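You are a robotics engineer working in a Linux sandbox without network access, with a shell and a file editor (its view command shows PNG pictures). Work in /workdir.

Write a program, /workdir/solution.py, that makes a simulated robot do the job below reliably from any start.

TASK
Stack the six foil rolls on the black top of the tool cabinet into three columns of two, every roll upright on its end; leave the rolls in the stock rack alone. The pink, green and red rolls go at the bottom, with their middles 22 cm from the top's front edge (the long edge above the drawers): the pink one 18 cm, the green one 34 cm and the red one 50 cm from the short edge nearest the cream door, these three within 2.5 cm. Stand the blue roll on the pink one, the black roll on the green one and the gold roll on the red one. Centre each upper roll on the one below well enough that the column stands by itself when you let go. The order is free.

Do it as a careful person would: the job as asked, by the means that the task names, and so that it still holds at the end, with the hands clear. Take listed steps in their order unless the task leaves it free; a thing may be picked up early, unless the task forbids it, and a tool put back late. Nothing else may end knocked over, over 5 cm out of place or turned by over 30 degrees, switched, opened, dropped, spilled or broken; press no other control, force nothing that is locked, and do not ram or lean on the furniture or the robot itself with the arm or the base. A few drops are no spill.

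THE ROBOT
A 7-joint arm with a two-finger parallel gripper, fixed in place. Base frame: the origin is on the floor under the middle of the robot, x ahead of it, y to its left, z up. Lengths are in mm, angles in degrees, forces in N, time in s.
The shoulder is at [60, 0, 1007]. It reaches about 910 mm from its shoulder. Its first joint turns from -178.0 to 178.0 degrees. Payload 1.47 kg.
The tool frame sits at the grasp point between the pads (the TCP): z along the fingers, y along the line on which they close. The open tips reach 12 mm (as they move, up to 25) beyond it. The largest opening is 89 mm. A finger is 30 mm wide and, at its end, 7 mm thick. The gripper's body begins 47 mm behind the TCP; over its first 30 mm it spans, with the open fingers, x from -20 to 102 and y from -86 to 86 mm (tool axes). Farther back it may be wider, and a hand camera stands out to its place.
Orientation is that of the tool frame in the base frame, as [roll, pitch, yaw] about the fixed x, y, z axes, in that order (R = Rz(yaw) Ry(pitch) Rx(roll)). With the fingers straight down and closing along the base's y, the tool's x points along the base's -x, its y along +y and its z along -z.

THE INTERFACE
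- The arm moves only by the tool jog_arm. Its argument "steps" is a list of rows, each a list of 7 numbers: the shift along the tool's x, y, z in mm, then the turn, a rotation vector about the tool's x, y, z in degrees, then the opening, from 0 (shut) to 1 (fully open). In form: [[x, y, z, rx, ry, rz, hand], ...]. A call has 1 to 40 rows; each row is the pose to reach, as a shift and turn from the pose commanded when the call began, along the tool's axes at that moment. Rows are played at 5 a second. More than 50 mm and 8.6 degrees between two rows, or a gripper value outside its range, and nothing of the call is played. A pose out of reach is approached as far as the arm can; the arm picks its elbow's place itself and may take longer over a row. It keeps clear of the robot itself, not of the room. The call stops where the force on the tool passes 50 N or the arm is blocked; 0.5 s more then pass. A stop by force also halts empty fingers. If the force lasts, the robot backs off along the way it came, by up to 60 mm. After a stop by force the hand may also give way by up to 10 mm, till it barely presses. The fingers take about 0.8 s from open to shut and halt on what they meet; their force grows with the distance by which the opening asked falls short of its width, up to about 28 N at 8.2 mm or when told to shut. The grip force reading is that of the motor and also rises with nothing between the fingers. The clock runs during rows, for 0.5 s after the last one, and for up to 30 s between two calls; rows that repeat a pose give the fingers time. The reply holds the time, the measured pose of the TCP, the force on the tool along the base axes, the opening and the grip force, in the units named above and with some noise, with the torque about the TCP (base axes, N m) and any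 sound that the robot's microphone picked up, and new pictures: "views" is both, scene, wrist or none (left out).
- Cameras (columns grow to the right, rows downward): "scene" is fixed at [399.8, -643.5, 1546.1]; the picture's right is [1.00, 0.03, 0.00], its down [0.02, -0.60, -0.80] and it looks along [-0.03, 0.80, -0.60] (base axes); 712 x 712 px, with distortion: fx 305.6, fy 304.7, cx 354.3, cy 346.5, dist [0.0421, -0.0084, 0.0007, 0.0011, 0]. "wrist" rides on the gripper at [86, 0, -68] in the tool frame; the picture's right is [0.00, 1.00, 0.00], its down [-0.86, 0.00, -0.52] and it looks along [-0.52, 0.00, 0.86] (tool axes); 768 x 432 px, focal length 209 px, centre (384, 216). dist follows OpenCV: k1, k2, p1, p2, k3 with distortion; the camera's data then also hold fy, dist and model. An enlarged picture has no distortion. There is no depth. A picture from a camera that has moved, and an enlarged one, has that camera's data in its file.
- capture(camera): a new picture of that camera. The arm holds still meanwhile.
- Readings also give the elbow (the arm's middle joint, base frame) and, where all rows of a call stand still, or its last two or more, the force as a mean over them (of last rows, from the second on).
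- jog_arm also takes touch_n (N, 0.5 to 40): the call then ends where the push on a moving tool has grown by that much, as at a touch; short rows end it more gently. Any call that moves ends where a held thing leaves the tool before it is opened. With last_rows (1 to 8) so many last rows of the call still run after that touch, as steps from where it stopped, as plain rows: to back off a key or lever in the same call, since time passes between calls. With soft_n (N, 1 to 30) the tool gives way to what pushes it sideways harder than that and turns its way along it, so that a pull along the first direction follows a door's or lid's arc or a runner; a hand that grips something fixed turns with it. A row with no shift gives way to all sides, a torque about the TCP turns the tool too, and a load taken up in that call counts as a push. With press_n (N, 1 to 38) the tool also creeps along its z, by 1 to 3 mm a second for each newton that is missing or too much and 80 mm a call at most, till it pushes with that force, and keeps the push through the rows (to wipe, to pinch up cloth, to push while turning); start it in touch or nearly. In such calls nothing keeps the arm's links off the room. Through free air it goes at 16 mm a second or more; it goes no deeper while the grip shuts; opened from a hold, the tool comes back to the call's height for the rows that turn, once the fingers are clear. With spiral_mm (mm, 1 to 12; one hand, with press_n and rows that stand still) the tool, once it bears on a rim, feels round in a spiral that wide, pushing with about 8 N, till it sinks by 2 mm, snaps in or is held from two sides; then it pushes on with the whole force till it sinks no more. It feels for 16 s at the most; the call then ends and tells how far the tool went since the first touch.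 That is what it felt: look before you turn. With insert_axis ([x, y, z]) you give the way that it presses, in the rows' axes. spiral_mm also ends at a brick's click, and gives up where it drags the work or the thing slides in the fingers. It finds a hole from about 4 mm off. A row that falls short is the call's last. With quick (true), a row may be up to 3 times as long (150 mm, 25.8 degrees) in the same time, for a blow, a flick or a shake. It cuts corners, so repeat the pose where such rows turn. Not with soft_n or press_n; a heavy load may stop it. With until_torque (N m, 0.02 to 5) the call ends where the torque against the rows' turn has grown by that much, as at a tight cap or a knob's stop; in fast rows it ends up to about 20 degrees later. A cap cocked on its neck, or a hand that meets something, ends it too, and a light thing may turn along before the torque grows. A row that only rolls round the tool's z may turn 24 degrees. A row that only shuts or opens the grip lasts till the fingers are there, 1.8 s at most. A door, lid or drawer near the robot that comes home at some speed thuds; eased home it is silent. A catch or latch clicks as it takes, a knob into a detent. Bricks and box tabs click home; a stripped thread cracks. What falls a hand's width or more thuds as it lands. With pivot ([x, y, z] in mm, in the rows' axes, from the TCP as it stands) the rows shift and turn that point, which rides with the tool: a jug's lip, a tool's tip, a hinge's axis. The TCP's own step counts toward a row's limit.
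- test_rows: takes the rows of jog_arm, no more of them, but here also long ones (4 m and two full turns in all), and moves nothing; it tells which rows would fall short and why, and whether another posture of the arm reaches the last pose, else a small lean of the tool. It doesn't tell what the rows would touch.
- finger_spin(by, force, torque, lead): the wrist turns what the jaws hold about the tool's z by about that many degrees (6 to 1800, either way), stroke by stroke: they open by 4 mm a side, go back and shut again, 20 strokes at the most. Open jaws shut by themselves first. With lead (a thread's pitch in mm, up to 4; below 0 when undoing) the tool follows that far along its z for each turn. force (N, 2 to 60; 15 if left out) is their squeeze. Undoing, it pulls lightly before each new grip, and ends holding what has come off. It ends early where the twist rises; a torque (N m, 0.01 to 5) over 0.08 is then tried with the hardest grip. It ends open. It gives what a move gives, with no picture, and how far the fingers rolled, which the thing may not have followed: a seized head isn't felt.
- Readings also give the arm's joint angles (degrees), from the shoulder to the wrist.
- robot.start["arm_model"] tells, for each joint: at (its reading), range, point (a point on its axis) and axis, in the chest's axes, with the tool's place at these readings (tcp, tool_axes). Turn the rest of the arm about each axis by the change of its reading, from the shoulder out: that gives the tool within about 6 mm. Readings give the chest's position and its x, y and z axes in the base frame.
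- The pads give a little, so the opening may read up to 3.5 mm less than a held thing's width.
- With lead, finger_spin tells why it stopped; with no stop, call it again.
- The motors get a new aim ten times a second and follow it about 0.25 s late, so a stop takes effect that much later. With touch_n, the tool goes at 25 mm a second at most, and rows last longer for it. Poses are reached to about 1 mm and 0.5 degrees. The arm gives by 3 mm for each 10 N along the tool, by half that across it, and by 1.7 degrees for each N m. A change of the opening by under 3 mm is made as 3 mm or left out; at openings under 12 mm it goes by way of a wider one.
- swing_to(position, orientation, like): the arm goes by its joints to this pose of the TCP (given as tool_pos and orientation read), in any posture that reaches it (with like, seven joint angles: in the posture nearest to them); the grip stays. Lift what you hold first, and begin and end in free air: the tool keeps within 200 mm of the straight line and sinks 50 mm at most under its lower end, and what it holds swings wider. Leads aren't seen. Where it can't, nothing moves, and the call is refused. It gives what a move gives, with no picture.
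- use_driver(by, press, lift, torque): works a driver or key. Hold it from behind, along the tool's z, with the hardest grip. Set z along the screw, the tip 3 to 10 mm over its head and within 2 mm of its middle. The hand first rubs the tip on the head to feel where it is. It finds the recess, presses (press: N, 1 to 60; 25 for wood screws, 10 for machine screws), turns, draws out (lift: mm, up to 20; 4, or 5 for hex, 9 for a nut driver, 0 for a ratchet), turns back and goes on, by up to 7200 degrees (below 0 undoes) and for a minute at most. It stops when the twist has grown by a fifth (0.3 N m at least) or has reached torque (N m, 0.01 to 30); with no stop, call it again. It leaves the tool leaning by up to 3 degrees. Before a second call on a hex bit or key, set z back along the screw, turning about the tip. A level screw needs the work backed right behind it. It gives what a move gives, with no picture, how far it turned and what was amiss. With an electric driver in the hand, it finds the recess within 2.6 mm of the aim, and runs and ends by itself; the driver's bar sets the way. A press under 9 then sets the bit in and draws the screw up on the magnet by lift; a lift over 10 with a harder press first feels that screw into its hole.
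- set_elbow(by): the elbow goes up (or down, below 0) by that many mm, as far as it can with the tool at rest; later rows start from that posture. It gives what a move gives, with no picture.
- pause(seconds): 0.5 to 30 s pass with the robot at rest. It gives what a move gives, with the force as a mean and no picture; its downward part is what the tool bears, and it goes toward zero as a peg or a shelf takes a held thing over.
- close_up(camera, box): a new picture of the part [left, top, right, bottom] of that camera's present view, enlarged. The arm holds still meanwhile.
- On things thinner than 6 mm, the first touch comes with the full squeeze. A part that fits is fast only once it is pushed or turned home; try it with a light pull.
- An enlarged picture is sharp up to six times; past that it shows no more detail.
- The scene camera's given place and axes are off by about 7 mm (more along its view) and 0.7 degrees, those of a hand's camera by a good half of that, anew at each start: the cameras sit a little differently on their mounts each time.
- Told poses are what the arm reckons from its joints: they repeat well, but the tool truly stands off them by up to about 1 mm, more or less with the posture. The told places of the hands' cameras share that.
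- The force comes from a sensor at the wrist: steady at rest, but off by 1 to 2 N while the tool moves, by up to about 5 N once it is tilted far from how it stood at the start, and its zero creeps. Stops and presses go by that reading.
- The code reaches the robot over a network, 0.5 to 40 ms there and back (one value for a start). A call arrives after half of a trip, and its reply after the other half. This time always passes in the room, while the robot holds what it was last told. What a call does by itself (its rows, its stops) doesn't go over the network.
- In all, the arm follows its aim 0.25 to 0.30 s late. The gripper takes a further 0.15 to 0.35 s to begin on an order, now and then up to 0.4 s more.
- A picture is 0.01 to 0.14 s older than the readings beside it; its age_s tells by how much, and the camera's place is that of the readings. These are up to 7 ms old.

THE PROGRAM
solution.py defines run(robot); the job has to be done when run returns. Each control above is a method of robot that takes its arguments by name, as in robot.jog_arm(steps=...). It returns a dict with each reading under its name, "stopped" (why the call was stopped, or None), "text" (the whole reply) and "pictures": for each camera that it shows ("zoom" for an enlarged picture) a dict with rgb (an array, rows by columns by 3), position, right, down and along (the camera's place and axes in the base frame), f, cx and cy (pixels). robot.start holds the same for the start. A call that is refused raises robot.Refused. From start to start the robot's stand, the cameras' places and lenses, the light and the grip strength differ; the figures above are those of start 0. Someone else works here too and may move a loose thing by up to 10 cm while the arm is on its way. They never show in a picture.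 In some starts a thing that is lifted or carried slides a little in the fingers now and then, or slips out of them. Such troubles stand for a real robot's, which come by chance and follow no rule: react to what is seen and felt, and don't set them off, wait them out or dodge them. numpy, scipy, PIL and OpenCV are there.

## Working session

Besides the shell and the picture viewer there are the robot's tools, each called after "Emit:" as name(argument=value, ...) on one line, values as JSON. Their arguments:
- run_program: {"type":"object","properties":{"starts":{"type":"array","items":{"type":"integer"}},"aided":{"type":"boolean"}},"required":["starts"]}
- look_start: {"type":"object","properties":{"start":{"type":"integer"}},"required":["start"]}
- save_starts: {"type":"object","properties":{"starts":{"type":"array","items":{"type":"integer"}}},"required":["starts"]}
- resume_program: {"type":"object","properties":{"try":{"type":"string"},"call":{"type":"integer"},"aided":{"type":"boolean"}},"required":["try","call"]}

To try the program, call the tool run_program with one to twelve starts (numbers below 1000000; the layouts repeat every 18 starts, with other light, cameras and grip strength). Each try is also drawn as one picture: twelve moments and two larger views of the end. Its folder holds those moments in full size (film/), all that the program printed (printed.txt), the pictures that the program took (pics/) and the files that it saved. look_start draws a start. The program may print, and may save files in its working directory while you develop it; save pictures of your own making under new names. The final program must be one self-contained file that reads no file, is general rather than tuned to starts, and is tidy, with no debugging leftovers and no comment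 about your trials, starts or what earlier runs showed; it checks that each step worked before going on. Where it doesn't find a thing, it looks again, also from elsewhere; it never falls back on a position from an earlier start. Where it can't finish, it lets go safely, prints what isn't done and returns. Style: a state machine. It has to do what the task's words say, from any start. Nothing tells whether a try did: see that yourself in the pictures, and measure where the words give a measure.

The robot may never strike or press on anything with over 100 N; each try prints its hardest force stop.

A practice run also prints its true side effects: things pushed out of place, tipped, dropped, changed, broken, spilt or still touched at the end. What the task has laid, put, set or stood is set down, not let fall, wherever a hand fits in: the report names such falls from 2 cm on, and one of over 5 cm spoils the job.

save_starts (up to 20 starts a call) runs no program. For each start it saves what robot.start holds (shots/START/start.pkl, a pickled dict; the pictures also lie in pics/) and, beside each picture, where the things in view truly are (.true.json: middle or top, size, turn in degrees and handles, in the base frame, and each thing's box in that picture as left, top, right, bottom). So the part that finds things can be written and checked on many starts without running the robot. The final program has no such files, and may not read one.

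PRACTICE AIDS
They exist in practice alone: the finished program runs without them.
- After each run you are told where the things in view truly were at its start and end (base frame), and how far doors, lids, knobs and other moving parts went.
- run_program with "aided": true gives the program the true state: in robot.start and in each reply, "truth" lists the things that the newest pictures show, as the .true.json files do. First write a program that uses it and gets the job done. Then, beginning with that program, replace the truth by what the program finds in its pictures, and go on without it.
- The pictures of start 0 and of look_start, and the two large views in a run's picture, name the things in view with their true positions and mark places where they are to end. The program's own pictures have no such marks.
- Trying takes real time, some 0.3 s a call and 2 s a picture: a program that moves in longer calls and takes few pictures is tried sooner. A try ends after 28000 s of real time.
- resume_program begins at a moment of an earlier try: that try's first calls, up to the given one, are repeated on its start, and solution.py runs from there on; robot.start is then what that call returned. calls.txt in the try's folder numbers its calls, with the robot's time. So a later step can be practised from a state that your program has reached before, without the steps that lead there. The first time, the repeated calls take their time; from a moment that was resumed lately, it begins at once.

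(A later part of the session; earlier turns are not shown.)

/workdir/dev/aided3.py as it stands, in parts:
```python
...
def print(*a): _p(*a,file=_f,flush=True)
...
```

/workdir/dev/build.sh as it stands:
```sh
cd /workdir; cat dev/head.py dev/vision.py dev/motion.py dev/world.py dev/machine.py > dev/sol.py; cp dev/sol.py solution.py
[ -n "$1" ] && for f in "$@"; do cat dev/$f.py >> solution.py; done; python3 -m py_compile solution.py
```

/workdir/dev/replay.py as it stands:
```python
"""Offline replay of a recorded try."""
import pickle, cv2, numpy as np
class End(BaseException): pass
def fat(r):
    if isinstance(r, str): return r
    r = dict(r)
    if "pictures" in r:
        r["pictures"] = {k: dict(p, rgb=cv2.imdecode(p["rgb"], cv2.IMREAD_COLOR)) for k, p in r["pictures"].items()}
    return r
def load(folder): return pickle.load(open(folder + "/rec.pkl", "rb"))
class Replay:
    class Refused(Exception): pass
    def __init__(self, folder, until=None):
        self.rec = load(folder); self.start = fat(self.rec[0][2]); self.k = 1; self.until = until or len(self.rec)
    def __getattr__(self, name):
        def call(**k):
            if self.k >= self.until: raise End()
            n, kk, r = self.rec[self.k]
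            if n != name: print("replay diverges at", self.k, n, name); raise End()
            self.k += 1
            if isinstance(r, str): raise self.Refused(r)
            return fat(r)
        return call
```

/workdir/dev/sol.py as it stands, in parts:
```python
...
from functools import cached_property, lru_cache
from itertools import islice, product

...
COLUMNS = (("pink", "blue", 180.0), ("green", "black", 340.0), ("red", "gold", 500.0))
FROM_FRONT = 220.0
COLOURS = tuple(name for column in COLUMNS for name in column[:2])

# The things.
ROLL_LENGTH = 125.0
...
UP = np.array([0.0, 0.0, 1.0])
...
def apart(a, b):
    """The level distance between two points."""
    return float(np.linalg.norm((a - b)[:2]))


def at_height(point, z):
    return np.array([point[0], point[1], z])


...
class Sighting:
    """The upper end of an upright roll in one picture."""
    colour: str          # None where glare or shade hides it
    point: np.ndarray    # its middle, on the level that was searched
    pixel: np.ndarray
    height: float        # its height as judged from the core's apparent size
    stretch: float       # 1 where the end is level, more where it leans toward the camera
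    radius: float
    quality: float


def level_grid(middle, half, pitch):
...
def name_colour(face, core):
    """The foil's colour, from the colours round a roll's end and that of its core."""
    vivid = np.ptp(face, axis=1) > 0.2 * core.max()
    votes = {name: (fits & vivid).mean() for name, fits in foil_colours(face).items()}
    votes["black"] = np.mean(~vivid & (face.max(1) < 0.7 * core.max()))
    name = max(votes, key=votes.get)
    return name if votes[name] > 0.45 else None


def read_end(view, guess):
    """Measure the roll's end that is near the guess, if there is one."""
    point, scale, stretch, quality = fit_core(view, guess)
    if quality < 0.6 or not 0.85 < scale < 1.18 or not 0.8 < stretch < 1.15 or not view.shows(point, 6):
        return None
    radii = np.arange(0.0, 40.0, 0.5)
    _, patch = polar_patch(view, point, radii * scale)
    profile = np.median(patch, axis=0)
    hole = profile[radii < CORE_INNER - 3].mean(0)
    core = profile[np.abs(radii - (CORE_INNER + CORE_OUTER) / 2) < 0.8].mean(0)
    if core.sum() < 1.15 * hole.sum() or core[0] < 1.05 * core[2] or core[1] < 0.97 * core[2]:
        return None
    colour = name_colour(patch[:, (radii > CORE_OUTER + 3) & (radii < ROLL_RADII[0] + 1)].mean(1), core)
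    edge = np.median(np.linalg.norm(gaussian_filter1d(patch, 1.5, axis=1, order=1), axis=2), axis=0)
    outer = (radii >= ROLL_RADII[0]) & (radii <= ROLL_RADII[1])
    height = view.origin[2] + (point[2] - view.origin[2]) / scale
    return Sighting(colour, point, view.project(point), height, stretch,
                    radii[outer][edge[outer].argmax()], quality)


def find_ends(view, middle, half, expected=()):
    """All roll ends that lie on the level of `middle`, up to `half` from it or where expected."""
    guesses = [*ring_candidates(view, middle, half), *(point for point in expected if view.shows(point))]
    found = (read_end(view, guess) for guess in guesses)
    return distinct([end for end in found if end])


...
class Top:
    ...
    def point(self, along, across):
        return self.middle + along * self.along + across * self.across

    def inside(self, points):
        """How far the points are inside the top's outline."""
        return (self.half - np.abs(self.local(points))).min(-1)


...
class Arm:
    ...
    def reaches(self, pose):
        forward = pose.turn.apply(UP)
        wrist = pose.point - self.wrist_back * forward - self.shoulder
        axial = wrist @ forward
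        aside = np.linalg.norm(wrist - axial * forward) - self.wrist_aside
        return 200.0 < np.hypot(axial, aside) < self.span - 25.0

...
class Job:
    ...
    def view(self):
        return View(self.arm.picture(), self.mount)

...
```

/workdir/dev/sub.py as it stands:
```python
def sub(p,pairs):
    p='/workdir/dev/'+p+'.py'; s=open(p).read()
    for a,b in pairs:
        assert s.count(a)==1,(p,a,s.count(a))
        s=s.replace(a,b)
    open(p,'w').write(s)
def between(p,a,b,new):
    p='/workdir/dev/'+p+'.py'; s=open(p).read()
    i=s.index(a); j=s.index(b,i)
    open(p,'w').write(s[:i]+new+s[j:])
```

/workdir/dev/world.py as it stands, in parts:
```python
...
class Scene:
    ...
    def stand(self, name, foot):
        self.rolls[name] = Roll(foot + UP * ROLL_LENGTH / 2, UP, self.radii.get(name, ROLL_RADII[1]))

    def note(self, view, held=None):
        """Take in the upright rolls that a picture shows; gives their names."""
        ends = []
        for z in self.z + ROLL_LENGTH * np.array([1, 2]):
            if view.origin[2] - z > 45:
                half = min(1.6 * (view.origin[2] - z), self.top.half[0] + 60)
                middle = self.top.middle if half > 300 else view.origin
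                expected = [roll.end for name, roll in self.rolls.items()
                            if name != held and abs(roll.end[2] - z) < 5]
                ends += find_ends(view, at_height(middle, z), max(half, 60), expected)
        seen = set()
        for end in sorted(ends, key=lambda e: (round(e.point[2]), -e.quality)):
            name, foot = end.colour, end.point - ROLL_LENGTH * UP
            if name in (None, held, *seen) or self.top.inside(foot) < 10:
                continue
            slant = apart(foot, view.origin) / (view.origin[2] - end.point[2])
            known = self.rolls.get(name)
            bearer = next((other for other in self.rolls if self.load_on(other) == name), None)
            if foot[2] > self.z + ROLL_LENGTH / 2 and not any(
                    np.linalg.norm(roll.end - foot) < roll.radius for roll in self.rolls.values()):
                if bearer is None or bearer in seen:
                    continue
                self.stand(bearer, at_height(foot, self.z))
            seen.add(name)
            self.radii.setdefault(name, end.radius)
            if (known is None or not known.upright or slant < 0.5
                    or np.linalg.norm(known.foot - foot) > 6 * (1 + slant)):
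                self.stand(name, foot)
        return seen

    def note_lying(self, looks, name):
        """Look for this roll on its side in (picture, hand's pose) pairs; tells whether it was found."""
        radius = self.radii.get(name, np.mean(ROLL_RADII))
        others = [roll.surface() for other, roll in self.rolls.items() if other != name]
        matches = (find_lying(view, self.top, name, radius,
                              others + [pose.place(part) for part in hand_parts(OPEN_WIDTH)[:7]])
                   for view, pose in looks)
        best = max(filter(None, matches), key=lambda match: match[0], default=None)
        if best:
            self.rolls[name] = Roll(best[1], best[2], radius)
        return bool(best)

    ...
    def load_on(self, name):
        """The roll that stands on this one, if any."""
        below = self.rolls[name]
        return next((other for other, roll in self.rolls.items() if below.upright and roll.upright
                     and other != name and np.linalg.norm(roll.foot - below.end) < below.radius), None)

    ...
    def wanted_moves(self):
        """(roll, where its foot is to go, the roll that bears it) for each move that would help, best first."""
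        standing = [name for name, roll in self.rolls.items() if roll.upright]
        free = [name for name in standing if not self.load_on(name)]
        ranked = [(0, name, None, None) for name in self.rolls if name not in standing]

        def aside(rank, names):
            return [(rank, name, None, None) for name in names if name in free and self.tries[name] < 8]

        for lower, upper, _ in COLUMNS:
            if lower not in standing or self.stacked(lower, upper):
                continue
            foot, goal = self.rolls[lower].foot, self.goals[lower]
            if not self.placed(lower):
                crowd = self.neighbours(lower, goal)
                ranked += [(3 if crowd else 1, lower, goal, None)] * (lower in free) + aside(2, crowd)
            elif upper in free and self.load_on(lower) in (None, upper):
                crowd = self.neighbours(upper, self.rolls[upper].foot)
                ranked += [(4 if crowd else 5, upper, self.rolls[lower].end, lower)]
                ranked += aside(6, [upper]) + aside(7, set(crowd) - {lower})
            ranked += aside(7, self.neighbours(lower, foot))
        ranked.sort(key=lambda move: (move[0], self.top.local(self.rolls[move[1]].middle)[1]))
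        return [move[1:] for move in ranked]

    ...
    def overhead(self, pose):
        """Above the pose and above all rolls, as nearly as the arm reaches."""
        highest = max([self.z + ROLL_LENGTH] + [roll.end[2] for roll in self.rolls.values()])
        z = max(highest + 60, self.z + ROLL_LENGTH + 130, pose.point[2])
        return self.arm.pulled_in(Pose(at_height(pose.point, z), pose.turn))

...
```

```bash
cd /workdir && cat > /tmp/a1.py <<'EOF'
import pickle, numpy as np
from collections import Counter
D=pickle.load(open('/tmp/ds.pkl','rb'))
good=[d for d in D if d['px']<7 or d['dist']<14]
bad=[d for d in D if not(d['px']<7 or d['dist']<14)]
print(len(good),len(bad))
print(sorted(Counter((d['true'],d['colour']) for d in good).items(),key=str))
print('q pct',np.percentile([d['q'] for d in good],[1,5,10,25,50]))
print('scale pct',np.percentile([d['scale'] for d in good if abs(d['dz'])<4],[.5,2,10,50,90,98,99.5]))
print('stretch pct',np.percentile([d['stretch'] for d in good if abs(d['dz'])<4],[.5,2,10,50,90,98,99.5]))
for d in bad: print(d['run'],d['k'],d['lv'],d['colour'],d['true'],'px %.0f dist %.0f q %.2f sc %.2f st %.2f slant %.2f range %.0f'%tuple(d[k] for k in 'px dist q scale stretch slant range'.split()))
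print()
for d in good:
    if d['colour'] not in (None,d['true']): print(d['run'],d['k'],d['lv'],d['colour'],d['true'],'px %.0f dist %.0f q %.2f sc %.2f st %.2f slant %.2f range %.0f'%tuple(d[k] for k in 'px dist q scale stretch slant range'.split()))
EOF
python3 /tmp/a1.py | cut -c1-900 | head -120
```

```text
5966 40
[(('black', 'black'), 909), (('blue', 'blue'), 1032), (('blue', None), 1), (('gold', 'black'), 19), (('gold', 'gold'), 1027), (('gold', None), 35), (('green', 'green'), 882), (('green', None), 7), (('pink', 'pink'), 1050), (('pink', None), 1), (('red', 'pink'), 2), (('red', 'red'), 997), (('red', None), 4)]
q pct [0.64583333 0.79166667 0.89583333 1.         1.        ]
scale pct [0.94830951 0.96338904 0.97262493 0.98490495 0.99268891 0.99759354
 1.01109718]
stretch pct [0.9877545  0.99138459 0.9951008  0.99987066 1.00560661 1.01396123
 1.04260906]
009_start101 130 1 None black px 15 dist 219 q 0.61 sc 1.12 st 0.89 slant 1.52 range 410
009_start102 7 2 None red px 19 dist 218 q 0.68 sc 1.09 st 1.14 slant 1.07 range 247
009_start102 30 1 None black px 132 dist 97 q 0.66 sc 1.07 st 1.10 slant 1.33 range 250
010_start104 8 1 None red px 28 dist 48 q 0.61 sc 1.18 st 0.89 slant 1.10 range 436
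010_start104 162 2 gold red px 32 dist 133 q 0.60 sc 1.00 st 1.12 slant 0.78 range 307
010_start106 24 1 None black px 123 dist 93 q 0.60 sc 1.11 st 1.02 slant 1.34 range 263
010_start106 49 1 gold gold px 94 dist 41 q 0.66 sc 0.98 st 1.01 slant 0.56 range 94
010_start107 7 2 None gold px 19 dist 246 q 0.62 sc 0.97 st 1.14 slant 1.29 range 277
010_start109 131 2 None green px 37 dist 165 q 0.60 sc 1.09 st 1.05 slant 0.45 range 171
010_start111 138 1 None red px 62 dist 85 q 0.60 sc 1.11 st 0.85 slant 1.61 range 565
010_start113 32 1 None gold px 269 dist 145 q 0.62 sc 0.90 st 1.10 slant 1.20 range 172
011_start120 7 2 None red px 20 dist 233 q 0.68 sc 1.17 st 1.13 slant 1.19 range 269
011_start120 18 2 None gold px 26 dist 185 q 0.60 sc 0.85 st 1.06 slant 0.68 range 302
011_start120 103 2 None gold px 26 dist 226 q 0.61 sc 1.14 st 1.13 slant 1.13 range 377
011_start122 167 1 None gold px 327 dist 108 q 0.61 sc 1.04 st 0.91 slant 1.32 range 112
011_start123 34 1 None green px 262 dist 140 q 0.60 sc 0.92 st 1.06 slant 1.22 range 177
011_start124 46 1 None gold px 173 dist 63 q 0.61 sc 0.90 st 0.94 slant 1.22 range 113
011_start124 125 2 None black px 23 dist 152 q 0.62 sc 1.05 st 1.13 slant 0.36 range 255
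011_start124 188 1 None red px 77 dist 72 q 0.62 sc 1.21 st 0.81 slant 1.65 range 435
012_start123 16 2 None gold px 28 dist 192 q 0.65 sc 1.11 st 1.10 slant 0.72 range 305
012_start123 128 2 black gold px 19 dist 164 q 0.71 sc 0.99 st 1.08 slant 0.69 range 301
012_start123 132 2 None gold px 18 dist 131 q 0.61 sc 0.85 st 1.04 slant 0.31 range 260
012_start123 134 1 gold gold px 23 dist 39 q 0.97 sc 0.95 st 1.12 slant 0.55 range 426
012_start123 134 2 gold gold px 24 dist 161 q 0.67 sc 0.90 st 0.96 slant 0.55 range 284
012_start123 160 2 black gold px 19 dist 163 q 0.73 sc 0.98 st 1.08 slant 0.68 range 302
012_start123 164 2 None gold px 18 dist 131 q 0.61 sc 0.85 st 1.05 slant 0.32 range 261
012_start123 166 1 gold gold px 23 dist 39 q 0.96 sc 0.95 st 1.12 slant 0.55 range 426
012_start123 166 2 gold gold px 24 dist 162 q 0.71 sc 0.90 st 0.91 slant 0.55 range 284
012_start125 11 2 None green px 32 dist 178 q 0.61 sc 0.98 st 1.13 slant 0.54 range 191
012_start125 74 1 None pink px 241 dist 129 q 0.62 sc 1.11 st 0.94 slant 1.10 range 169
012_start125 136 2 None black px 25 dist 157 q 0.64 sc 1.00 st 1.12 slant 0.40 range 268
012_start126 171 1 None red px 59 dist 63 q 0.64 sc 1.18 st 0.84 slant 1.68 range 439
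012_start129 15 2 None gold px 22 dist 205 q 0.66 sc 1.15 st 1.12 slant 0.97 range 348
012_start129 159 2 gold gold px 28 dist 232 q 0.60 sc 1.14 st 1.15 slant 1.18 range 373
012_start129 174 1 black red px 23 dist 41 q 0.66 sc 1.06 st 0.95 slant 0.35 range 387
012_start129 185 1 black red px 24 dist 41 q 0.61 sc 0.99 st 1.01 slant 0.35 range 387
012_start129 207 1 black red px 23 dist 41 q 0.60 sc 1.00 st 0.99 slant 0.35 range 387
012_start129 247 2 gold gold px 29 dist 232 q 0.62 sc 1.13 st 1.15 slant 1.17 range 373
012_start130 174 1 None pink px 123 dist 57 q 0.64 sc 1.16 st 1.00 slant 0.48 range 95
012_start131 121 1 None gold px 124 dist 67 q 0.62 sc 1.14 st 1.02 slant 0.55 range 126

009_start102 22 2 black gold px 1 dist 134 q 0.69 sc 1.14 st 1.00 slant 0.35 range 257
010_start104 4 2 black gold px 0 dist 147 q 0.83 sc 1.01 st 1.02 slant 0.60 range 230
010_start104 12 2 black gold px 0 dist 159 q 0.85 sc 0.93 st 1.01 slant 0.76 range 214
010_start112 16 2 black gold px 1 dist 149 q 0.77 sc 1.16 st 1.05 slant 0.64 range 291
011_start120 105 2 black gold px 1 dist 133 q 0.81 sc 1.17 st 1.00 slant 0.36 range 266
011_start122 160 2 black gold px 1 dist 145 q 0.92 sc 1.14 st 1.00 slant 0.56 range 274
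011_start124 3 2 black gold px 1 dist 152 q 0.79 sc 1.04 st 1.07 slant 0.67 range 235
011_start124 103 2 black gold px 0 dist 136 q 0.88 sc 1.14 st 1.01 slant 0.38 range 255
012_start125 108 2 black gold px 1 dist 135 q 0.90 sc 1.16 st 0.99 slant 0.38 range 267
012_start125 138 2 black gold px 0 dist 135 q 0.91 sc 1.15 st 1.00 slant 0.37 range 267
012_start127 3 2 black gold px 1 dist 162 q 0.96 sc 1.08 st 1.00 slant 0.81 range 260
012_start128 4 2 black gold px 2 dist 181 q 0.94 sc 1.09 st 0.99 slant 1.04 range 296
012_start128 16 2 black gold px 2 dist 148 q 0.77 sc 1.16 st 1.04 slant 0.62 range 292
012_start128 210 1 pink red px 1 dist 2 q 1.00 sc 0.97 st 0.99 slant 0.60 range 344
012_start128 259 2 black gold px 1 dist 137 q 1.00 sc 1.16 st 1.01 slant 0.43 range 272
012_start129 139 2 black gold px 4 dist 135 q 0.61 sc 0.86 st 0.85 slant 0.38 range 260
012_start129 172 2 black gold px 1 dist 135 q 0.84 sc 1.13 st 1.00 slant 0.38 range 257
012_start129 216 2 black gold px 1 dist 135 q 0.75 sc 1.14 st 1.00 slant 0.38 range 258
012_start129 249 2 black gold px 1 dist 134 q 0.79 sc 1.15 st 0.99 slant 0.38 range 258
012_start129 260 2 black gold px 1 dist 135 q 0.79 sc 1.14 st 1.00 slant 0.38 range 258
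012_start130 39 1 pink red px 5 dist 2 q 1.00 sc 0.98 st 1.00 slant 1.73 range 325
```

```bash
cd /workdir && cat > /tmp/a2.py <<'EOF'
import pickle, numpy as np, cv2
from collections import Counter
D=pickle.load(open('/tmp/ds.pkl','rb'))
good=[d for d in D if d['dist']<14]
radii=np.arange(0,40,.5)
def feat(d):
    p=d['patch'].astype(np.float32)
    face=p[:,(radii>18.7)&(radii<23)].mean(1); core=np.median(p,0)[np.abs(radii-14.2)<.8].mean(0)
    f=np.median(face,0); raw=f/d['gain']
    return f,raw,core,1-f.min()/f.max()
for name in ('red','pink'):
    X=[(feat(d),d) for d in good if d['true']==name]
    s=np.array([x[0][3] for x in X]); r=np.array([x[0][1][0] for x in X]); rel=np.array([x[0][0][1]/x[0][2][1] for x in X])
    print(name,'sat',np.percentile(s,[0,.5,2,10,50,90,98,99.5,100]).round(2),'rawR',np.percentile(r,[0,10,50,90,98,100]).round(),'G/coreG',np.percentile(rel,[0,.5,2,10,50,90,98,99.5,100]).round(2))
    for (f,raw,core,sat),d in sorted(X,key=lambda x:x[0][3]*(1 if name=='red' else -1))[:10]: print('  ',d['run'],d['k'],d['colour'],f.round(),raw.round(),core.round(),round(sat,2),'slant %.2f'%d['slant'])
    print('  clipped',[(d['colour'],round(float(sat),2)) for (f,raw,core,sat),d in X if raw[0]>245][:40])
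for lo,hi in ((0,.3),(.3,.6),(.6,.9),(.9,1.2),(1.2,1.5),(1.5,3)):
    X=[d for d in good if lo<=d['slant']<hi and abs(d['dz'])<4]
    print(lo,hi,len(X),'sure %.3f'%np.mean([d['q']>.8 and abs(d['scale']-.985)<.045 for d in X]),'q>.75 %.3f'%np.mean([d['q']>.75 for d in X]),'dist',np.percentile([d['dist'] for d in X],[50,95,100]).round(1))
EOF
python3 /tmp/a2.py
```

```text
red sat [0.4  0.71 0.75 0.85 0.88 0.92 0.94 0.95 0.96] rawR [ 43.  80. 108. 149. 166. 254.] G/coreG [0.03 0.04 0.05 0.07 0.11 0.16 0.23 0.34 1.07]
   012_start128 210 pink [255. 152. 165.] [254. 152. 165.] [202. 142. 113.] 0.4 slant 0.60
   012_start130 39 pink [207.  76.  86.] [220.  76.  80.] [157. 125.  91.] 0.63 slant 1.73
   012_start126 113 None [139.  47.  46.] [142.  46.  46.] [145. 117.  86.] 0.67 slant 1.04
   010_start114 136 None [120.  38.  39.] [119.  38.  39.] [131. 112.  83.] 0.68 slant 1.04
   012_start129 116 red [83. 25. 25.] [84. 25. 24.] [125.  97.  74.] 0.7 slant 0.64
   012_start125 151 red [133.  38.  43.] [152.  38.  37.] [152. 123.  89.] 0.71 slant 1.92
   011_start123 178 None [88. 24. 25.] [90. 24. 24.] [37. 33. 31.] 0.73 slant 1.35
   010_start104 118 red [153.  41.  44.] [161.  40.  42.] [173. 140. 100.] 0.73 slant 1.76
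   011_start124 156 red [115.  30.  33.] [121.  30.  31.] [149. 118.  84.] 0.74 slant 1.78
   010_start113 115 red [131.  34.  37.] [127.  34.  38.] [156. 123.  86.] 0.74 slant 1.70
  clipped [('pink', 0.4)]
pink sat [0.29 0.34 0.35 0.37 0.39 0.41 0.42 0.43 0.44] rawR [ 63. 107. 157. 190. 214. 240.] G/coreG [0.45 0.48 0.51 0.59 0.7  0.9  1.01 1.07 2.63]
   012_start129 56 pink [68. 38. 47.] [69. 39. 46.] [76. 59. 42.] 0.44 slant 0.44
   012_start130 56 pink [86. 48. 57.] [91. 49. 53.] [74. 55. 39.] 0.44 slant 0.37
   012_start130 58 pink [85. 48. 57.] [91. 49. 52.] [75. 55. 39.] 0.43 slant 0.37
   011_start121 68 pink [88. 50. 60.] [89. 50. 59.] [86. 65. 47.] 0.43 slant 0.41
   010_start112 148 pink [119.  68.  77.] [123.  67.  75.] [167. 133.  93.] 0.43 slant 1.67
   010_start114 49 pink [78. 44. 54.] [78. 45. 54.] [77. 58. 42.] 0.43 slant 0.47
   009_start103 72 pink [86. 49. 59.] [91. 49. 56.] [85. 63. 47.] 0.43 slant 0.43
   012_start128 73 pink [100.  57.  69.] [100.  57.  69.] [92. 69. 52.] 0.43 slant 0.37
   010_start110 74 pink [75. 43. 52.] [82. 43. 47.] [70. 53. 38.] 0.43 slant 0.41
   011_start121 70 pink [86. 49. 59.] [87. 49. 58.] [80. 60. 44.] 0.43 slant 0.40
  clipped []
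0 0.3 906 sure 0.971 q>.75 0.992 dist [1.6 2.3 4.1]
0.3 0.6 1384 sure 0.975 q>.75 0.985 dist [1.6 2.3 3.1]
0.6 0.9 1227 sure 0.986 q>.75 0.988 dist [1.8 2.6 3.4]
0.9 1.2 1084 sure 0.926 q>.75 0.944 dist [1.8 2.6 3.7]
1.2 1.5 645 sure 0.972 q>.75 0.975 dist [1.8 2.8 4.2]
1.5 3 660 sure 0.836 q>.75 0.864 dist [1.9 3.3 4.8]
```

```bash
cd /workdir && cat dev/sub.py && cat > /tmp/e1.py <<'EOF'
from sub import *
sub('head',[('''COLOURS = tuple(name for column in COLUMNS for name in column[:2])
''','''COLOURS = tuple(name for column in COLUMNS for name in column[:2])
BEARERS = {upper: lower for lower, upper, _ in COLUMNS}
'''),('from itertools import islice, product','from itertools import product')])
sub('vision',[('''    radius: float
    quality: float
''','''    radius: float
    quality: float
    sure: bool           # whether it is a clean ring of just the core's size
'''),
('''    votes["black"] = np.mean(~vivid & (face.max(1) < 0.7 * core.max()))
''','''    votes["black"] = np.mean(~vivid & (face.max(1) < 0.7 * core.max()))
    brightest = np.median(face.max(1))
    if brightest > 235 or np.median(face.min(1)) < 0.45 * brightest:
        del votes["pink"]    # glare turns red into a bright or a deep pink
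'''),
('''                    radii[outer][edge[outer].argmax()], quality)''','''                    radii[outer][edge[outer].argmax()], quality, quality > 0.8 and abs(scale - 1) < 0.07)''')])
between('world','    def note(self, view, held=None):','    def note_lying(','''    def ends_in(self, view, held):
        """The roll ends over the top that a picture shows, the lower level and the best fits first."""
        ends = []
        for z in self.z + ROLL_LENGTH * np.array([1, 2]):
            if view.origin[2] - z > 45:
                half = min(1.6 * (view.origin[2] - z), self.top.half[0] + 60)
                middle = self.top.middle if half > 300 else view.origin
                expected = [roll.end for name, roll in self.rolls.items()
                            if name != held and abs(roll.end[2] - z) < 5]
                ends += find_ends(view, at_height(middle, z), max(half, 60), expected)
        return [end for end in ends if self.top.inside(end.point) > 10]

    def note(self, view, held=None):
        """Take in the upright rolls that a picture shows; gives their names.

        A roll counts as moved only if it doesn't show where it was, and shows clearly elsewhere.
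        """
        ends, seen = self.ends_in(view, held), {}
        for end, (name, roll) in product(ends, self.rolls.items()):
            if (name not in (held, *seen) and end.colour in (name, None)
                    and roll.upright and np.linalg.norm(roll.end - end.point) < 15):
                seen[name] = end
                slant = apart(end.point, view.origin) / (view.origin[2] - end.point[2])
                if slant < 0.5 or apart(roll.end, end.point) > 6 * (1 + slant):
                    self.stand(name, end.point - ROLL_LENGTH * UP)
        for end in ends:
            name, foot = end.colour, end.point - ROLL_LENGTH * UP
            taken = any(np.linalg.norm(end.pixel - other.pixel) < 6 for other in seen.values())
            if end.sure and not taken and name not in (None, held, *seen) and self.bear(name, foot, seen):
                seen[name] = end
                self.radii.setdefault(name, end.radius)
                self.stand(name, foot)
        return set(seen)

    def bear(self, name, foot, seen):
        """Whether something can bear a roll there: the top, a known roll, or its own lower roll, hidden under it."""
        if foot[2] < self.z + ROLL_LENGTH / 2 or any(
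                np.linalg.norm(roll.end - foot) < roll.radius for roll in self.rolls.values()):
            return True
        lower = BEARERS.get(name)
        if lower is None or lower in seen:
            return False
        if lower in self.rolls and self.rolls[lower].upright and self.load_on(lower) != name:
            return False
        self.stand(lower, at_height(foot, self.z))
        return True

''')
sub('world',[('''                ranked += aside(6, [upper]) + aside(7, set(crowd) - {lower})
''','''                ranked += aside(6, [upper]) + aside(7, set(crowd) - {lower}) + aside(8, set(crowd) & {lower})
'''),
('''        """Above the pose and above all rolls, as nearly as the arm reaches."""
        highest = max([self.z + ROLL_LENGTH] + [roll.end[2] for roll in self.rolls.values()])
''','''        """Above the pose and above all rolls, even one that is not accounted for, as nearly as the arm reaches."""
        highest = max([self.z + ROLL_LENGTH * (1 if len(self.rolls) == len(COLOURS) else 2)]
                      + [roll.end[2] for roll in self.rolls.values()])
''')])
EOF
PYTHONPATH=dev python3 /tmp/e1.py && sh dev/build.sh && sed -n '/def note(/,/def note_lying/p' dev/world.py | head -20; cat dev/events.py
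```

```text
def sub(p,pairs):
    p='/workdir/dev/'+p+'.py'; s=open(p).read()
    for a,b in pairs:
        assert s.count(a)==1,(p,a,s.count(a))
        s=s.replace(a,b)
    open(p,'w').write(s)
def between(p,a,b,new):
    p='/workdir/dev/'+p+'.py'; s=open(p).read()
    i=s.index(a); j=s.index(b,i)
    open(p,'w').write(s[:i]+new+s[j:])
    def note(self, view, held=None):
        """Take in the upright rolls that a picture shows; gives their names.

        A roll counts as moved only if it doesn't show where it was, and shows clearly elsewhere.
        """
        ends, seen = self.ends_in(view, held), {}
        for end, (name, roll) in product(ends, self.rolls.items()):
            if (name not in (held, *seen) and end.colour in (name, None)
                    and roll.upright and np.linalg.norm(roll.end - end.point) < 15):
                seen[name] = end
                slant = apart(end.point, view.origin) / (view.origin[2] - end.point[2])
                if slant < 0.5 or apart(roll.end, end.point) > 6 * (1 + slant):
                    self.stand(name, end.point - ROLL_LENGTH * UP)
        for end in ends:
            name, foot = end.colour, end.point - ROLL_LENGTH * UP
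            taken = any(np.linalg.norm(end.pixel - other.pixel) < 6 for other in seen.values())
            if end.sure and not taken and name not in (None, held, *seen) and self.bear(name, foot, seen):
                seen[name] = end
                self.radii.setdefault(name, end.radius)
                self.stand(name, foot)
"""True moves of rolls that are not held, slides in the fingers, and forces."""
import sys, glob, numpy as np
sys.path.insert(0,'/workdir/dev'); from replay import load
for d in sorted(glob.glob(f'/workdir/runs/{sys.argv[1]}_start*')):
    rec=load(d); last={}; out=[]; tcp=None; shut=False; since={}; rel={}; fmax=0
    for k,(n,a,r) in enumerate(rec):
        if isinstance(r,str): out.append(f'#{k} refused'); continue
        if 'tool_pos' in r:
            tcp=np.array(r['tool_pos']); shut=r['gripper_width']<80; fmax=max(fmax,np.abs(r['force']).max())
        for t in r.get('truth') or []:
            if 'centre' not in t or t['centre'][2]<900: continue
            c=np.array(t['centre']); nm=t['name']
            held=np.linalg.norm(c-tcp)<70
            if nm in last and not held and not last[nm][1] and np.linalg.norm(c-last[nm][0])>3: out.append(f'#{k} {nm} moved {c-last[nm][0]}')
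            if held and shut:
                dz=tcp[2]-c[2]
                if nm in rel and abs(dz-rel[nm])>2.5: out.append(f'#{k} {nm.split()[0]} slid {dz-rel[nm]:.0f} tilt {t["tilt"]}')
                rel[nm]=dz
            else: rel.pop(nm,None)
            last[nm]=(c,held)
    print(d.split('/')[-1],'F %.0f'%fmax,'; '.join(out))
```

```bash
cd /workdir && cat > /tmp/a3.py <<'EOF'
import sys; sys.path.insert(0,'/workdir/dev')
from replay import *
np.set_printoptions(precision=1,suppress=True,linewidth=220)
d,name,a,b=sys.argv[1],sys.argv[2],int(sys.argv[3]),int(sys.argv[4])
rec=load('/workdir/runs/'+d)
for k in range(a,b):
    n,kw,r=rec[k]
    if isinstance(r,str): print(k,n,r); continue
    t=[t for t in r.get('truth') or [] if t.get('name','')==name+' foil roll']
    print(k,n,r.get('clock'),r.get('tool_pos'),r.get('orientation'),'w',r.get('gripper_width'),'F',r.get('force'),'M',r.get('moment'),(r.get('stopped') or '')[:30],{k:v for k,v in t[0].items() if k not in('name','box','size')} if t else '')
EOF
python3 /tmp/a3.py 012_start128 gold 208 232 | cut -c1-330; sed -n '/hook/,$p' runs/012_start131/trace.txt | cut -c1-230 | head -24
```

```text
208 jog_arm 285.9 [297.9, 466.8, 1271.8] [-179.9, -34.8, 63.2] w 88.9 F [0.1, 0.3, -0.1] M [-0.02, 0.03, 0.0]  {'centre': [332.0, 698.0, 986.0], 'yaw': -127.0, 'tilt': 90, 'foot_top_z': [952.0, 1020.0]}
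209 jog_arm 287.9 [304.1, 614.6, 1270.8] [-179.9, -35.4, 68.1] w 88.9 F [0.2, 0.1, -0.4] M [0.02, 0.02, 0.01]  {'centre': [332.0, 698.0, 986.0], 'yaw': -127.0, 'tilt': 90, 'foot_top_z': [952.0, 1020.0]}
210 capture None None None w None F None M None  {'centre': [332.0, 698.0, 986.0], 'yaw': -127.0, 'tilt': 90, 'foot_top_z': [952.0, 1020.0]}
211 test_rows None None None w None F None M None  {'centre': [332.0, 698.0, 986.0], 'yaw': -127.0, 'tilt': 90, 'foot_top_z': [952.0, 1020.0]}
212 jog_arm 292.1 [305.7, 551.2, 1271.5] [163.7, -23.8, 129.1] w 88.9 F [0.0, 0.3, -0.2] M [-0.02, 0.02, 0.02]  {'centre': [332.0, 698.0, 986.0], 'yaw': -127.0, 'tilt': 90, 'foot_top_z': [952.0, 1020.0]}
213 jog_arm 294.9 [360.8, 679.5, 1052.3] [163.4, -24.1, 129.8] w 88.9 F [0.1, 0.4, 0.3] M [-0.07, 0.02, 0.02]  {'centre': [332.0, 698.0, 986.0], 'yaw': -127.0, 'tilt': 90, 'foot_top_z': [952.0, 1020.0]}
214 jog_arm 297.7 [362.0, 679.4, 1001.9] [163.6, -24.0, 129.3] w 88.9 F [0.4, 0.3, -0.2] M [-0.02, 0.06, 0.04]  {'centre': [332.0, 698.0, 986.0], 'yaw': -127.0, 'tilt': 90, 'foot_top_z': [952.0, 1020.0]}
215 jog_arm 299.5 [362.1, 679.6, 1004.5] [163.3, -24.5, 129.6] w 52.8 F [-0.2, -1.0, 2.9] M [0.04, 0.02, 0.05]  {'centre': [343.0, 715.0, 986.0], 'yaw': -145.0, 'tilt': 90, 'foot_top_z': [953.0, 1019.0]}
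216 jog_arm 301.1 [362.1, 678.7, 1039.2] [163.7, -24.1, 128.9] w 52.1 F [0.2, 0.0, -1.6] M [0.0, 0.08, 0.05]  {'centre': [348.0, 714.0, 1006.0], 'yaw': -161.0, 'tilt': 70, 'foot_top_z': [952.0, 1061.0]}
217 jog_arm 302.6 [358.5, 669.6, 1090.7] [163.7, -23.9, 129.3] w 51.1 F [0.3, 0.1, -2.3] M [-0.08, 0.03, 0.03]  {'centre': [347.0, 703.0, 1052.0], 'yaw': -168.0, 'tilt': 60, 'foot_top_z': [990.0, 1113.0]}
218 jog_arm 305.6 [225.9, 571.6, 1091.3] [163.7, -23.9, 129.3] w 51.1 F [0.3, 0.1, -2.2] M [-0.09, 0.03, 0.03]  {'centre': [215.0, 605.0, 1052.0], 'yaw': -169.0, 'tilt': 60, 'foot_top_z': [991.0, 1114.0]}
219 jog_arm 310.6 [226.8, 570.6, 1091.2] [150.2, 21.6, 162.5] w 50.8 F [0.2, -0.1, -2.1] M [-0.03, 0.06, 0.02]  {'centre': [237.0, 593.0, 1044.0], 'yaw': -139.0, 'tilt': 28, 'foot_top_z': [973.0, 1116.0]}
220 jog_arm 315.6 [226.8, 570.9, 1090.8] [-179.9, 65.0, -142.2] w 50.4 F [0.3, 0.2, -1.9] M [-0.07, 0.13, 0.0]  {'centre': [257.0, 595.0, 1055.0], 'yaw': -93.0, 'tilt': 28, 'foot_top_z': [982.0, 1127.0]}
221 jog_arm 316.7 [226.0, 571.3, 1086.1] [180.0, 65.0, -142.2] w 50.4 F [0.2, -0.3, -2.3] M [-0.01, 0.08, 0.04]  {'centre': [256.0, 595.0, 1050.0], 'yaw': -93.0, 'tilt': 28, 'foot_top_z': [978.0, 1123.0]}
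222 jog_arm 318.1 [226.5, 570.6, 1070.5] [180.0, 65.0, -142.2] w 50.4 F [0.3, -0.1, -2.1] M [-0.04, 0.12, 0.03]  {'centre': [256.0, 594.0, 1035.0], 'yaw': -93.0, 'tilt': 28, 'foot_top_z': [962.0, 1107.0]}
223 jog_arm 320.3 [226.5, 570.8, 1063.0] [179.9, 65.1, -142.3] w 50.4 F [-0.1, -0.5, 0.4] M [0.07, 0.02, 0.05] stopped in row 8: the force on {'centre': [257.0, 595.0, 1027.0], 'yaw': -93.0, 'tilt': 28, 'foot_top_z': [955.0, 1100.0]}
224 jog_arm 321.8 [226.5, 570.8, 1062.9] [179.9, 65.1, -142.3] w 88.9 F [0.4, -0.1, 0.1] M [0.01, 0.05, 0.04]  {'centre': [234.0, 577.0, 986.0], 'yaw': -52.0, 'tilt': 90, 'foot_top_z': [949.0, 1023.0]}
225 jog_arm 323.8 [226.2, 570.8, 1137.9] [179.9, 65.1, -142.3] w 88.9 F [0.4, -0.1, -0.1] M [0.02, 0.04, 0.03]  {'centre': [234.0, 577.0, 986.0], 'yaw': -52.0, 'tilt': 90, 'foot_top_z': [949.0, 1023.0]}
226 jog_arm 325.8 [226.2, 571.0, 1271.1] [179.9, 65.1, -142.3] w 88.9 F [0.4, -0.4, -0.3] M [0.05, 0.02, 0.06]  {'centre': [234.0, 577.0, 986.0], 'yaw': -52.0, 'tilt': 90, 'foot_top_z': [949.0, 1023.0]}
227 jog_arm 327.2 [226.4, 570.8, 1310.3] [179.8, 65.1, -142.3] w 88.9 F [0.3, -0.1, -0.2] M [0.04, 0.01, 0.02]  {'centre': [234.0, 577.0, 986.0], 'yaw': -52.0, 'tilt': 90, 'foot_top_z': [949.0, 1023.0]}
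228 jog_arm 331.6 [339.2, 337.1, 1312.4] [133.6, 10.4, 123.4] w 88.9 F [0.3, 0.0, 0.1] M [0.0, 0.05, 0.0]  {'centre': [234.0, 577.0, 986.0], 'yaw': -52.0, 'tilt': 90, 'foot_top_z': [949.0, 1023.0]}
229 jog_arm 335.9 [339.6, 337.7, 1351.0] [180.0, -35.0, 50.0] w 88.9 F [0.5, 0.0, -0.1] M [0.0, 0.07, 0.03]  {'centre': [234.0, 577.0, 986.0], 'yaw': -52.0, 'tilt': 90, 'foot_top_z': [949.0, 1023.0]}
230 swing_to 337.1 [339.4, 337.8, 1351.0] [180.0, -35.0, 50.0] w 88.9 F [0.2, 0.0, 0.1] M [0.0, 0.05, 0.01]  {'centre': [234.0, 577.0, 986.0], 'yaw': -52.0, 'tilt': 90, 'foot_top_z': [949.0, 1023.0]}
231 capture None None None w None F None M None  {'centre': [234.0, 577.0, 986.0], 'yaw': -52.0, 'tilt': 90, 'foot_top_z': [949.0, 1023.0]}
hook: dropped blue [ 520.7  264.3 1212.3] 0.0
  !! Trouble('the roll has left the tool')
#150 carry 204.7 cpu 0.7 [ 520.7  264.3 1212.3] w 0.0 blue tilt 35.0 depth 29.2 [ 16.8  -0.6 -23.8] h 6 [ 547.5  317.4 1086.5]
#152 recover 208.1 cpu 0.0 [ 520.6  264.1 1271.1] w 88.8 blue tilt 35.0 depth 29.2 [ 16.8  -0.6 -23.8] h 6 [ 547.5  317.4 1086.5]
#160 survey 220.2 cpu 3.9 [ 409.4  408.  1351.1] w 88.8
    [ 0.4  0.  -0.1  1.2 -0.4 -6.3] [437.1 435.9 961.5] [337.  221.4] {'pink': (array([ 547.7,  317.2, 1024. ]), 34.5), 'green': (array([ 435. ,  430.4, 1024. ]), 31.0), 'black': (array([ 435.1,  430.3, 1149. ]), 25.5), 'red': (ar
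#160 plan 220.2 cpu 0.0 [ 409.4  408.  1351.1] w 88.8
#163 approach_lying 225.6 cpu 1.3 [ 412.   104.6 1272.6] w 88.8 blue tilt -45.0 depth 23.8 [-26.7   0.   -6.9] h -0 [461.8 175.7 961.5]
#172 stand_up 252.2 cpu 0.0 [ 460.4  161.6 1092.9] w 55.9 blue tilt -45.0 depth 23.8 [-26.7   0.   -6.9] h 242 [461.8 175.7 961.5]
#179 set_down 266.5 cpu 0.0 [ 302.8  301.5 1311.7] w 88.8 blue tilt -45.0 depth 23.8 [-26.7   0.   -6.9] h -74 [461.8 175.7 961.5]
     note#181 blue [ 461.8  175.7 1024. ] -> [ 469.5  221.2 1024. ] true [ 470.  221. 1022.]
#182 survey 272.0 cpu 0.5 [ 302.3  301.7 1351.1] w 88.8
    [ 0.4  0.  -0.1  1.2 -0.4 -6.3] [437.1 435.9 961.5] [337.  221.4] {'pink': (array([ 547.7,  317.2, 1024. ]), 34.5), 'green': (array([ 435. ,  430.4, 1024. ]), 31.0), 'black': (array([ 435.1,  430.3, 1149. ]), 25.5), 'red': (ar
#182 plan 272.0 cpu 0.0 [ 302.3  301.7 1351.1] w 88.8 blue tilt 35.0 depth 30.1 [ 17.3   0.  -24.7] h -0 [ 547.7  317.2 1086.5]
#186 approach 277.2 cpu 0.5 [ 468.8  221.9 1131.5] w 88.3 blue tilt 35.0 depth 30.1 [ 17.3   0.  -24.7] h 0 [ 547.7  317.2 1086.5]
#192 grasp 285.1 cpu 0.3 [ 469.5  220.9 1087.1] w 57.1 blue tilt 35.0 depth 28.7 [ 15.8   0.4 -23.9] h -0 [ 547.7  317.2 1086.5]
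#199 carry 292.4 cpu 1.5 [ 548.5  316.9 1212. ] w 57.1 blue tilt 35.0 depth 28.6 [ 15.9   0.1 -23.7] h -0 [ 547.6  317.4 1086.5]
#205 set_down 300.9 cpu 0.5 [ 547.9  317.9 1258.2] w 88.8 blue tilt 35.0 depth 27.8 [ 14.8  -0.5 -23.6] h 0 [ 547.6  317.4 1086.5]
#205 plan 300.9 cpu 0.0 [ 547.9  317.9 1258.2] w 88.8 blue tilt 35.0 depth 27.8 [ 14.8  -0.5 -23.6] h 0 [ 547.6  317.4 1086.5]
#208 survey 305.3 cpu 0.6 [ 302.7  302.3 1352.2] w 88.8
    [ 0.4  0.  -0.1  1.2 -0.4 -6.3] [437.1 435.9 961.5] [337.  221.4] {'pink': (array([ 547.6,  317.4, 1024. ]), 34.5), 'green': (array([ 435. ,  430.4, 1024. ]), 31.0), 'black': (array([ 435.1,  430.3, 1149. ]), 25.5), 'red': (ar
#208 plan 305.3 cpu 0.0 [ 302.7  302.3 1352.2] w 88.8 blue tilt 35.0 depth 27.8 [ 14.8  -0.5 -23.6] h -0 [ 547.6  317.4 1086.5]
```

```bash
cd /workdir && python3 /tmp/a3.py 012_start131 blue 150 182 | cut -c1-300; ls runs/012_start131; cat runs/012_start131/printed.txt | tail
```

```text
150 jog_arm 206.1 [520.6, 264.1, 1271.3] [179.8, -35.1, 35.6] w 0.0 F [0.1, 0.4, 0.2] M [-0.06, 0.06, -0.03]  {'centre': [480.0, 125.0, 988.0], 'yaw': 35.0, 'tilt': 90, 'foot_top_z': [957.0, 1020.0]}
151 jog_arm 208.1 [520.6, 264.1, 1271.1] [179.9, -35.1, 35.6] w 88.8 F [0.0, 0.4, 0.1] M [-0.06, 0.04, -0.03]  {'centre': [480.0, 125.0, 988.0], 'yaw': 35.0, 'tilt': 90, 'foot_top_z': [957.0, 1020.0]}
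152 jog_arm 210.7 [303.1, 303.1, 1352.6] [-179.7, -34.9, 50.6] w 88.8 F [0.4, 0.5, 0.3] M [-0.09, 0.1, 0.0]  {'centre': [480.0, 125.0, 988.0], 'yaw': 35.0, 'tilt': 90, 'foot_top_z': [957.0, 1020.0]}
153 capture None None None w None F None M None  {'centre': [480.0, 125.0, 988.0], 'yaw': 35.0, 'tilt': 90, 'foot_top_z': [957.0, 1020.0]}
154 jog_arm 213.5 [451.3, 209.8, 1351.7] [180.0, -34.9, 28.2] w 88.8 F [-0.3, 0.6, 0.1] M [-0.09, 0.02, -0.07]  {'centre': [480.0, 125.0, 988.0], 'yaw': 35.0, 'tilt': 90, 'foot_top_z': [957.0, 1020.0]}
155 capture None None None w None F None M None  {'centre': [480.0, 125.0, 988.0], 'yaw': 35.0, 'tilt': 90, 'foot_top_z': [957.0, 1020.0]}
156 jog_arm 217.4 [210.1, 449.9, 1350.3] [179.6, -34.7, 71.7] w 88.8 F [0.1, 0.1, 0.4] M [-0.05, 0.06, 0.0]  {'centre': [480.0, 125.0, 988.0], 'yaw': 35.0, 'tilt': 90, 'foot_top_z': [957.0, 1020.0]}
157 capture None None None w None F None M None  {'centre': [480.0, 125.0, 988.0], 'yaw': 35.0, 'tilt': 90, 'foot_top_z': [957.0, 1020.0]}
158 jog_arm 220.2 [409.4, 408.0, 1351.1] [-179.5, -35.2, 49.4] w 88.8 F [0.1, 0.6, 0.5] M [-0.11, 0.08, -0.03]  {'centre': [480.0, 125.0, 988.0], 'yaw': 35.0, 'tilt': 90, 'foot_top_z': [957.0, 1020.0]}
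159 capture None None None w None F None M None  {'centre': [480.0, 125.0, 988.0], 'yaw': 35.0, 'tilt': 90, 'foot_top_z': [957.0, 1020.0]}
160 jog_arm 225.6 [412.0, 104.6, 1272.6] [179.8, -34.9, 16.3] w 88.8 F [0.2, 0.6, 0.1] M [-0.08, 0.08, -0.06]  {'centre': [480.0, 125.0, 988.0], 'yaw': 35.0, 'tilt': 90, 'foot_top_z': [957.0, 1020.0]}
161 capture None None None w None F None M None  {'centre': [480.0, 125.0, 988.0], 'yaw': 35.0, 'tilt': 90, 'foot_top_z': [957.0, 1020.0]}
162 test_rows None None None w None F None M None  {'centre': [480.0, 125.0, 988.0], 'yaw': 35.0, 'tilt': 90, 'foot_top_z': [957.0, 1020.0]}
163 jog_arm 230.7 [457.2, 161.8, 1271.8] [-179.8, -45.4, -56.7] w 88.8 F [-0.6, 1.0, -0.5] M [-0.16, -0.06, -0.02]  {'centre': [480.0, 125.0, 988.0], 'yaw': 35.0, 'tilt': 90, 'foot_top_z': [957.0, 1020.0]}
164 jog_arm 233.1 [456.1, 162.1, 1078.3] [-179.9, -44.8, -56.9] w 88.8 F [-0.2, 0.7, -0.1] M [-0.09, 0.01, -0.04]  {'centre': [480.0, 125.0, 988.0], 'yaw': 35.0, 'tilt': 90, 'foot_top_z': [957.0, 1020.0]}
165 jog_arm 236.7 [456.8, 162.2, 1004.2] [-179.9, -44.8, -57.0] w 88.8 F [-0.3, 0.3, -0.2] M [-0.06, -0.01, -0.01]  {'centre': [480.0, 125.0, 988.0], 'yaw': 35.0, 'tilt': 90, 'foot_top_z': [957.0, 1020.0]}
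166 jog_arm 239.1 [457.2, 161.9, 1004.5] [-179.8, -44.9, -57.2] w 57.1 F [-0.3, 0.8, -0.5] M [-0.12, -0.04, -0.04]  {'centre': [482.0, 125.0, 988.0], 'yaw': 34.0, 'tilt': 90, 'foot_top_z': [957.0, 1020.0]}
167 jog_arm 240.7 [457.0, 161.7, 1043.5] [179.5, -44.8, -56.7] w 55.9 F [-0.3, 0.8, -3.0] M [-0.02, 0.06, -0.04]  {'centre': [481.0, 126.0, 1015.0], 'yaw': 87.0, 'tilt': 108, 'foot_top_z': [963.0, 1067.0]}
168 jog_arm 242.2 [457.2, 161.2, 1091.6] [-179.8, -45.2, -57.2] w 55.9 F [-0.4, 0.9, -2.9] M [-0.02, 0.05, -0.04]  {'centre': [481.0, 126.0, 1064.0], 'yaw': 86.0, 'tilt': 108, 'foot_top_z': [1012.0, 1116.0]}
169 jog_arm 243.4 [459.6, 162.4, 1091.8] [-179.8, -45.0, -57.1] w 55.9 F [-0.4, 1.0, -2.7] M [-0.02, 0.05, -0.04]  {'centre': [483.0, 127.0, 1064.0], 'yaw': 86.0, 'tilt': 108, 'foot_top_z': [1012.0, 1116.0]}
170 jog_arm 251.1 [460.6, 161.4, 1091.0] [179.6, 44.9, -96.6] w 55.9 F [0.2, -0.2, -2.3] M [-0.09, 0.08, 0.01]  {'centre': [464.0, 188.0, 1048.0], 'yaw': 70.0, 'tilt': 162, 'foot_top_z': [978.0, 1118.0]}
171 jog_arm 252.2 [460.4, 161.6, 1092.9] [-179.5, 45.1, -95.9] w 55.9 F [0.4, 0.1, -2.2] M [-0.14, 0.1, 0.03]  {'centre': [464.0, 189.0, 1050.0], 'yaw': 70.0, 'tilt': 162, 'foot_top_z': [981.0, 1119.0]}
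172 jog_arm 253.7 [460.0, 161.8, 1076.7] [179.8, 45.0, -96.9] w 55.9 F [0.4, -0.1, -2.1] M [-0.13, 0.1, 0.03]  {'centre': [464.0, 189.0, 1034.0], 'yaw': 69.0, 'tilt': 162, 'foot_top_z': [964.0, 1103.0]}
173 jog_arm 255.5 [460.0, 161.6, 1071.3] [179.7, 44.9, -97.0] w 55.9 F [0.3, -0.2, -1.9] M [-0.1, 0.08, 0.02] stopped in row 6: the force on {'centre': [464.0, 189.0, 1028.0], 'yaw': 69.0, 'tilt': 162, 'foot_top_z': [959.0, 1098.0]}
174 jog_arm 257.3 [460.0, 161.7, 1071.3] [179.7, 44.9, -96.4] w 88.3 F [0.3, 0.1, 0.7] M [-0.09, 0.08, 0.03]  {'centre': [470.0, 221.0, 1022.0], 'yaw': 61.0, 'tilt': 180, 'foot_top_z': [960.0, 1085.0]}
175 jog_arm 259.3 [459.7, 161.6, 1146.2] [179.9, 44.9, -96.5] w 88.8 F [0.2, -0.1, 0.2] M [-0.01, 0.06, 0.0]  {'centre': [470.0, 221.0, 1022.0], 'yaw': 61.0, 'tilt': 180, 'foot_top_z': [960.0, 1085.0]}
176 jog_arm 261.1 [459.8, 162.0, 1271.8] [179.8, 44.8, -96.5] w 88.3 F [0.3, 0.2, 0.6] M [-0.08, 0.07, 0.01]  {'centre': [470.0, 221.0, 1022.0], 'yaw': 61.0, 'tilt': 180, 'foot_top_z': [960.0, 1085.0]}
177 jog_arm 262.5 [460.1, 161.7, 1311.3] [179.8, 44.8, -96.5] w 88.8 F [0.0, -0.2, 0.4] M [-0.02, 0.05, -0.01]  {'centre': [470.0, 221.0, 1022.0], 'yaw': 61.0, 'tilt': 180, 'foot_top_z': [960.0, 1085.0]}
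178 jog_arm 266.5 [302.8, 301.5, 1311.7] [-149.7, 4.3, -20.2] w 88.8 F [0.0, 0.1, 0.2] M [-0.04, 0.05, -0.02]  {'centre': [470.0, 221.0, 1022.0], 'yaw': 61.0, 'tilt': 180, 'foot_top_z': [960.0, 1085.0]}
179 jog_arm 270.5 [302.4, 301.8, 1351.2] [-180.0, -35.1, 51.1] w 88.8 F [-0.2, 0.1, 0.3] M [-0.03, 0.04, -0.04]  {'centre': [470.0, 221.0, 1022.0], 'yaw': 61.0, 'tilt': 180, 'foot_top_z': [960.0, 1085.0]}
180 swing_to 272.0 [302.3, 301.7, 1351.1] [-180.0, -35.1, 51.1] w 88.8 F [0.0, 0.4, 0.6] M [-0.1, 0.08, -0.04]  {'centre': [470.0, 221.0, 1022.0], 'yaw': 61.0, 'tilt': 180, 'foot_top_z': [960.0, 1085.0]}
181 capture None None None w None F None M None  {'centre': [470.0, 221.0, 1022.0], 'yaw': 61.0, 'tilt': 180, 'foot_top_z': [960.0, 1085.0]}
calls.txt
film
film.png
pics
printed.txt
rec.pkl
solution.py
trace.txt
Trouble in carry: the roll has left the tool
The blue roll lies on its side.
Done: the three columns stand, and the hand is clear.
```

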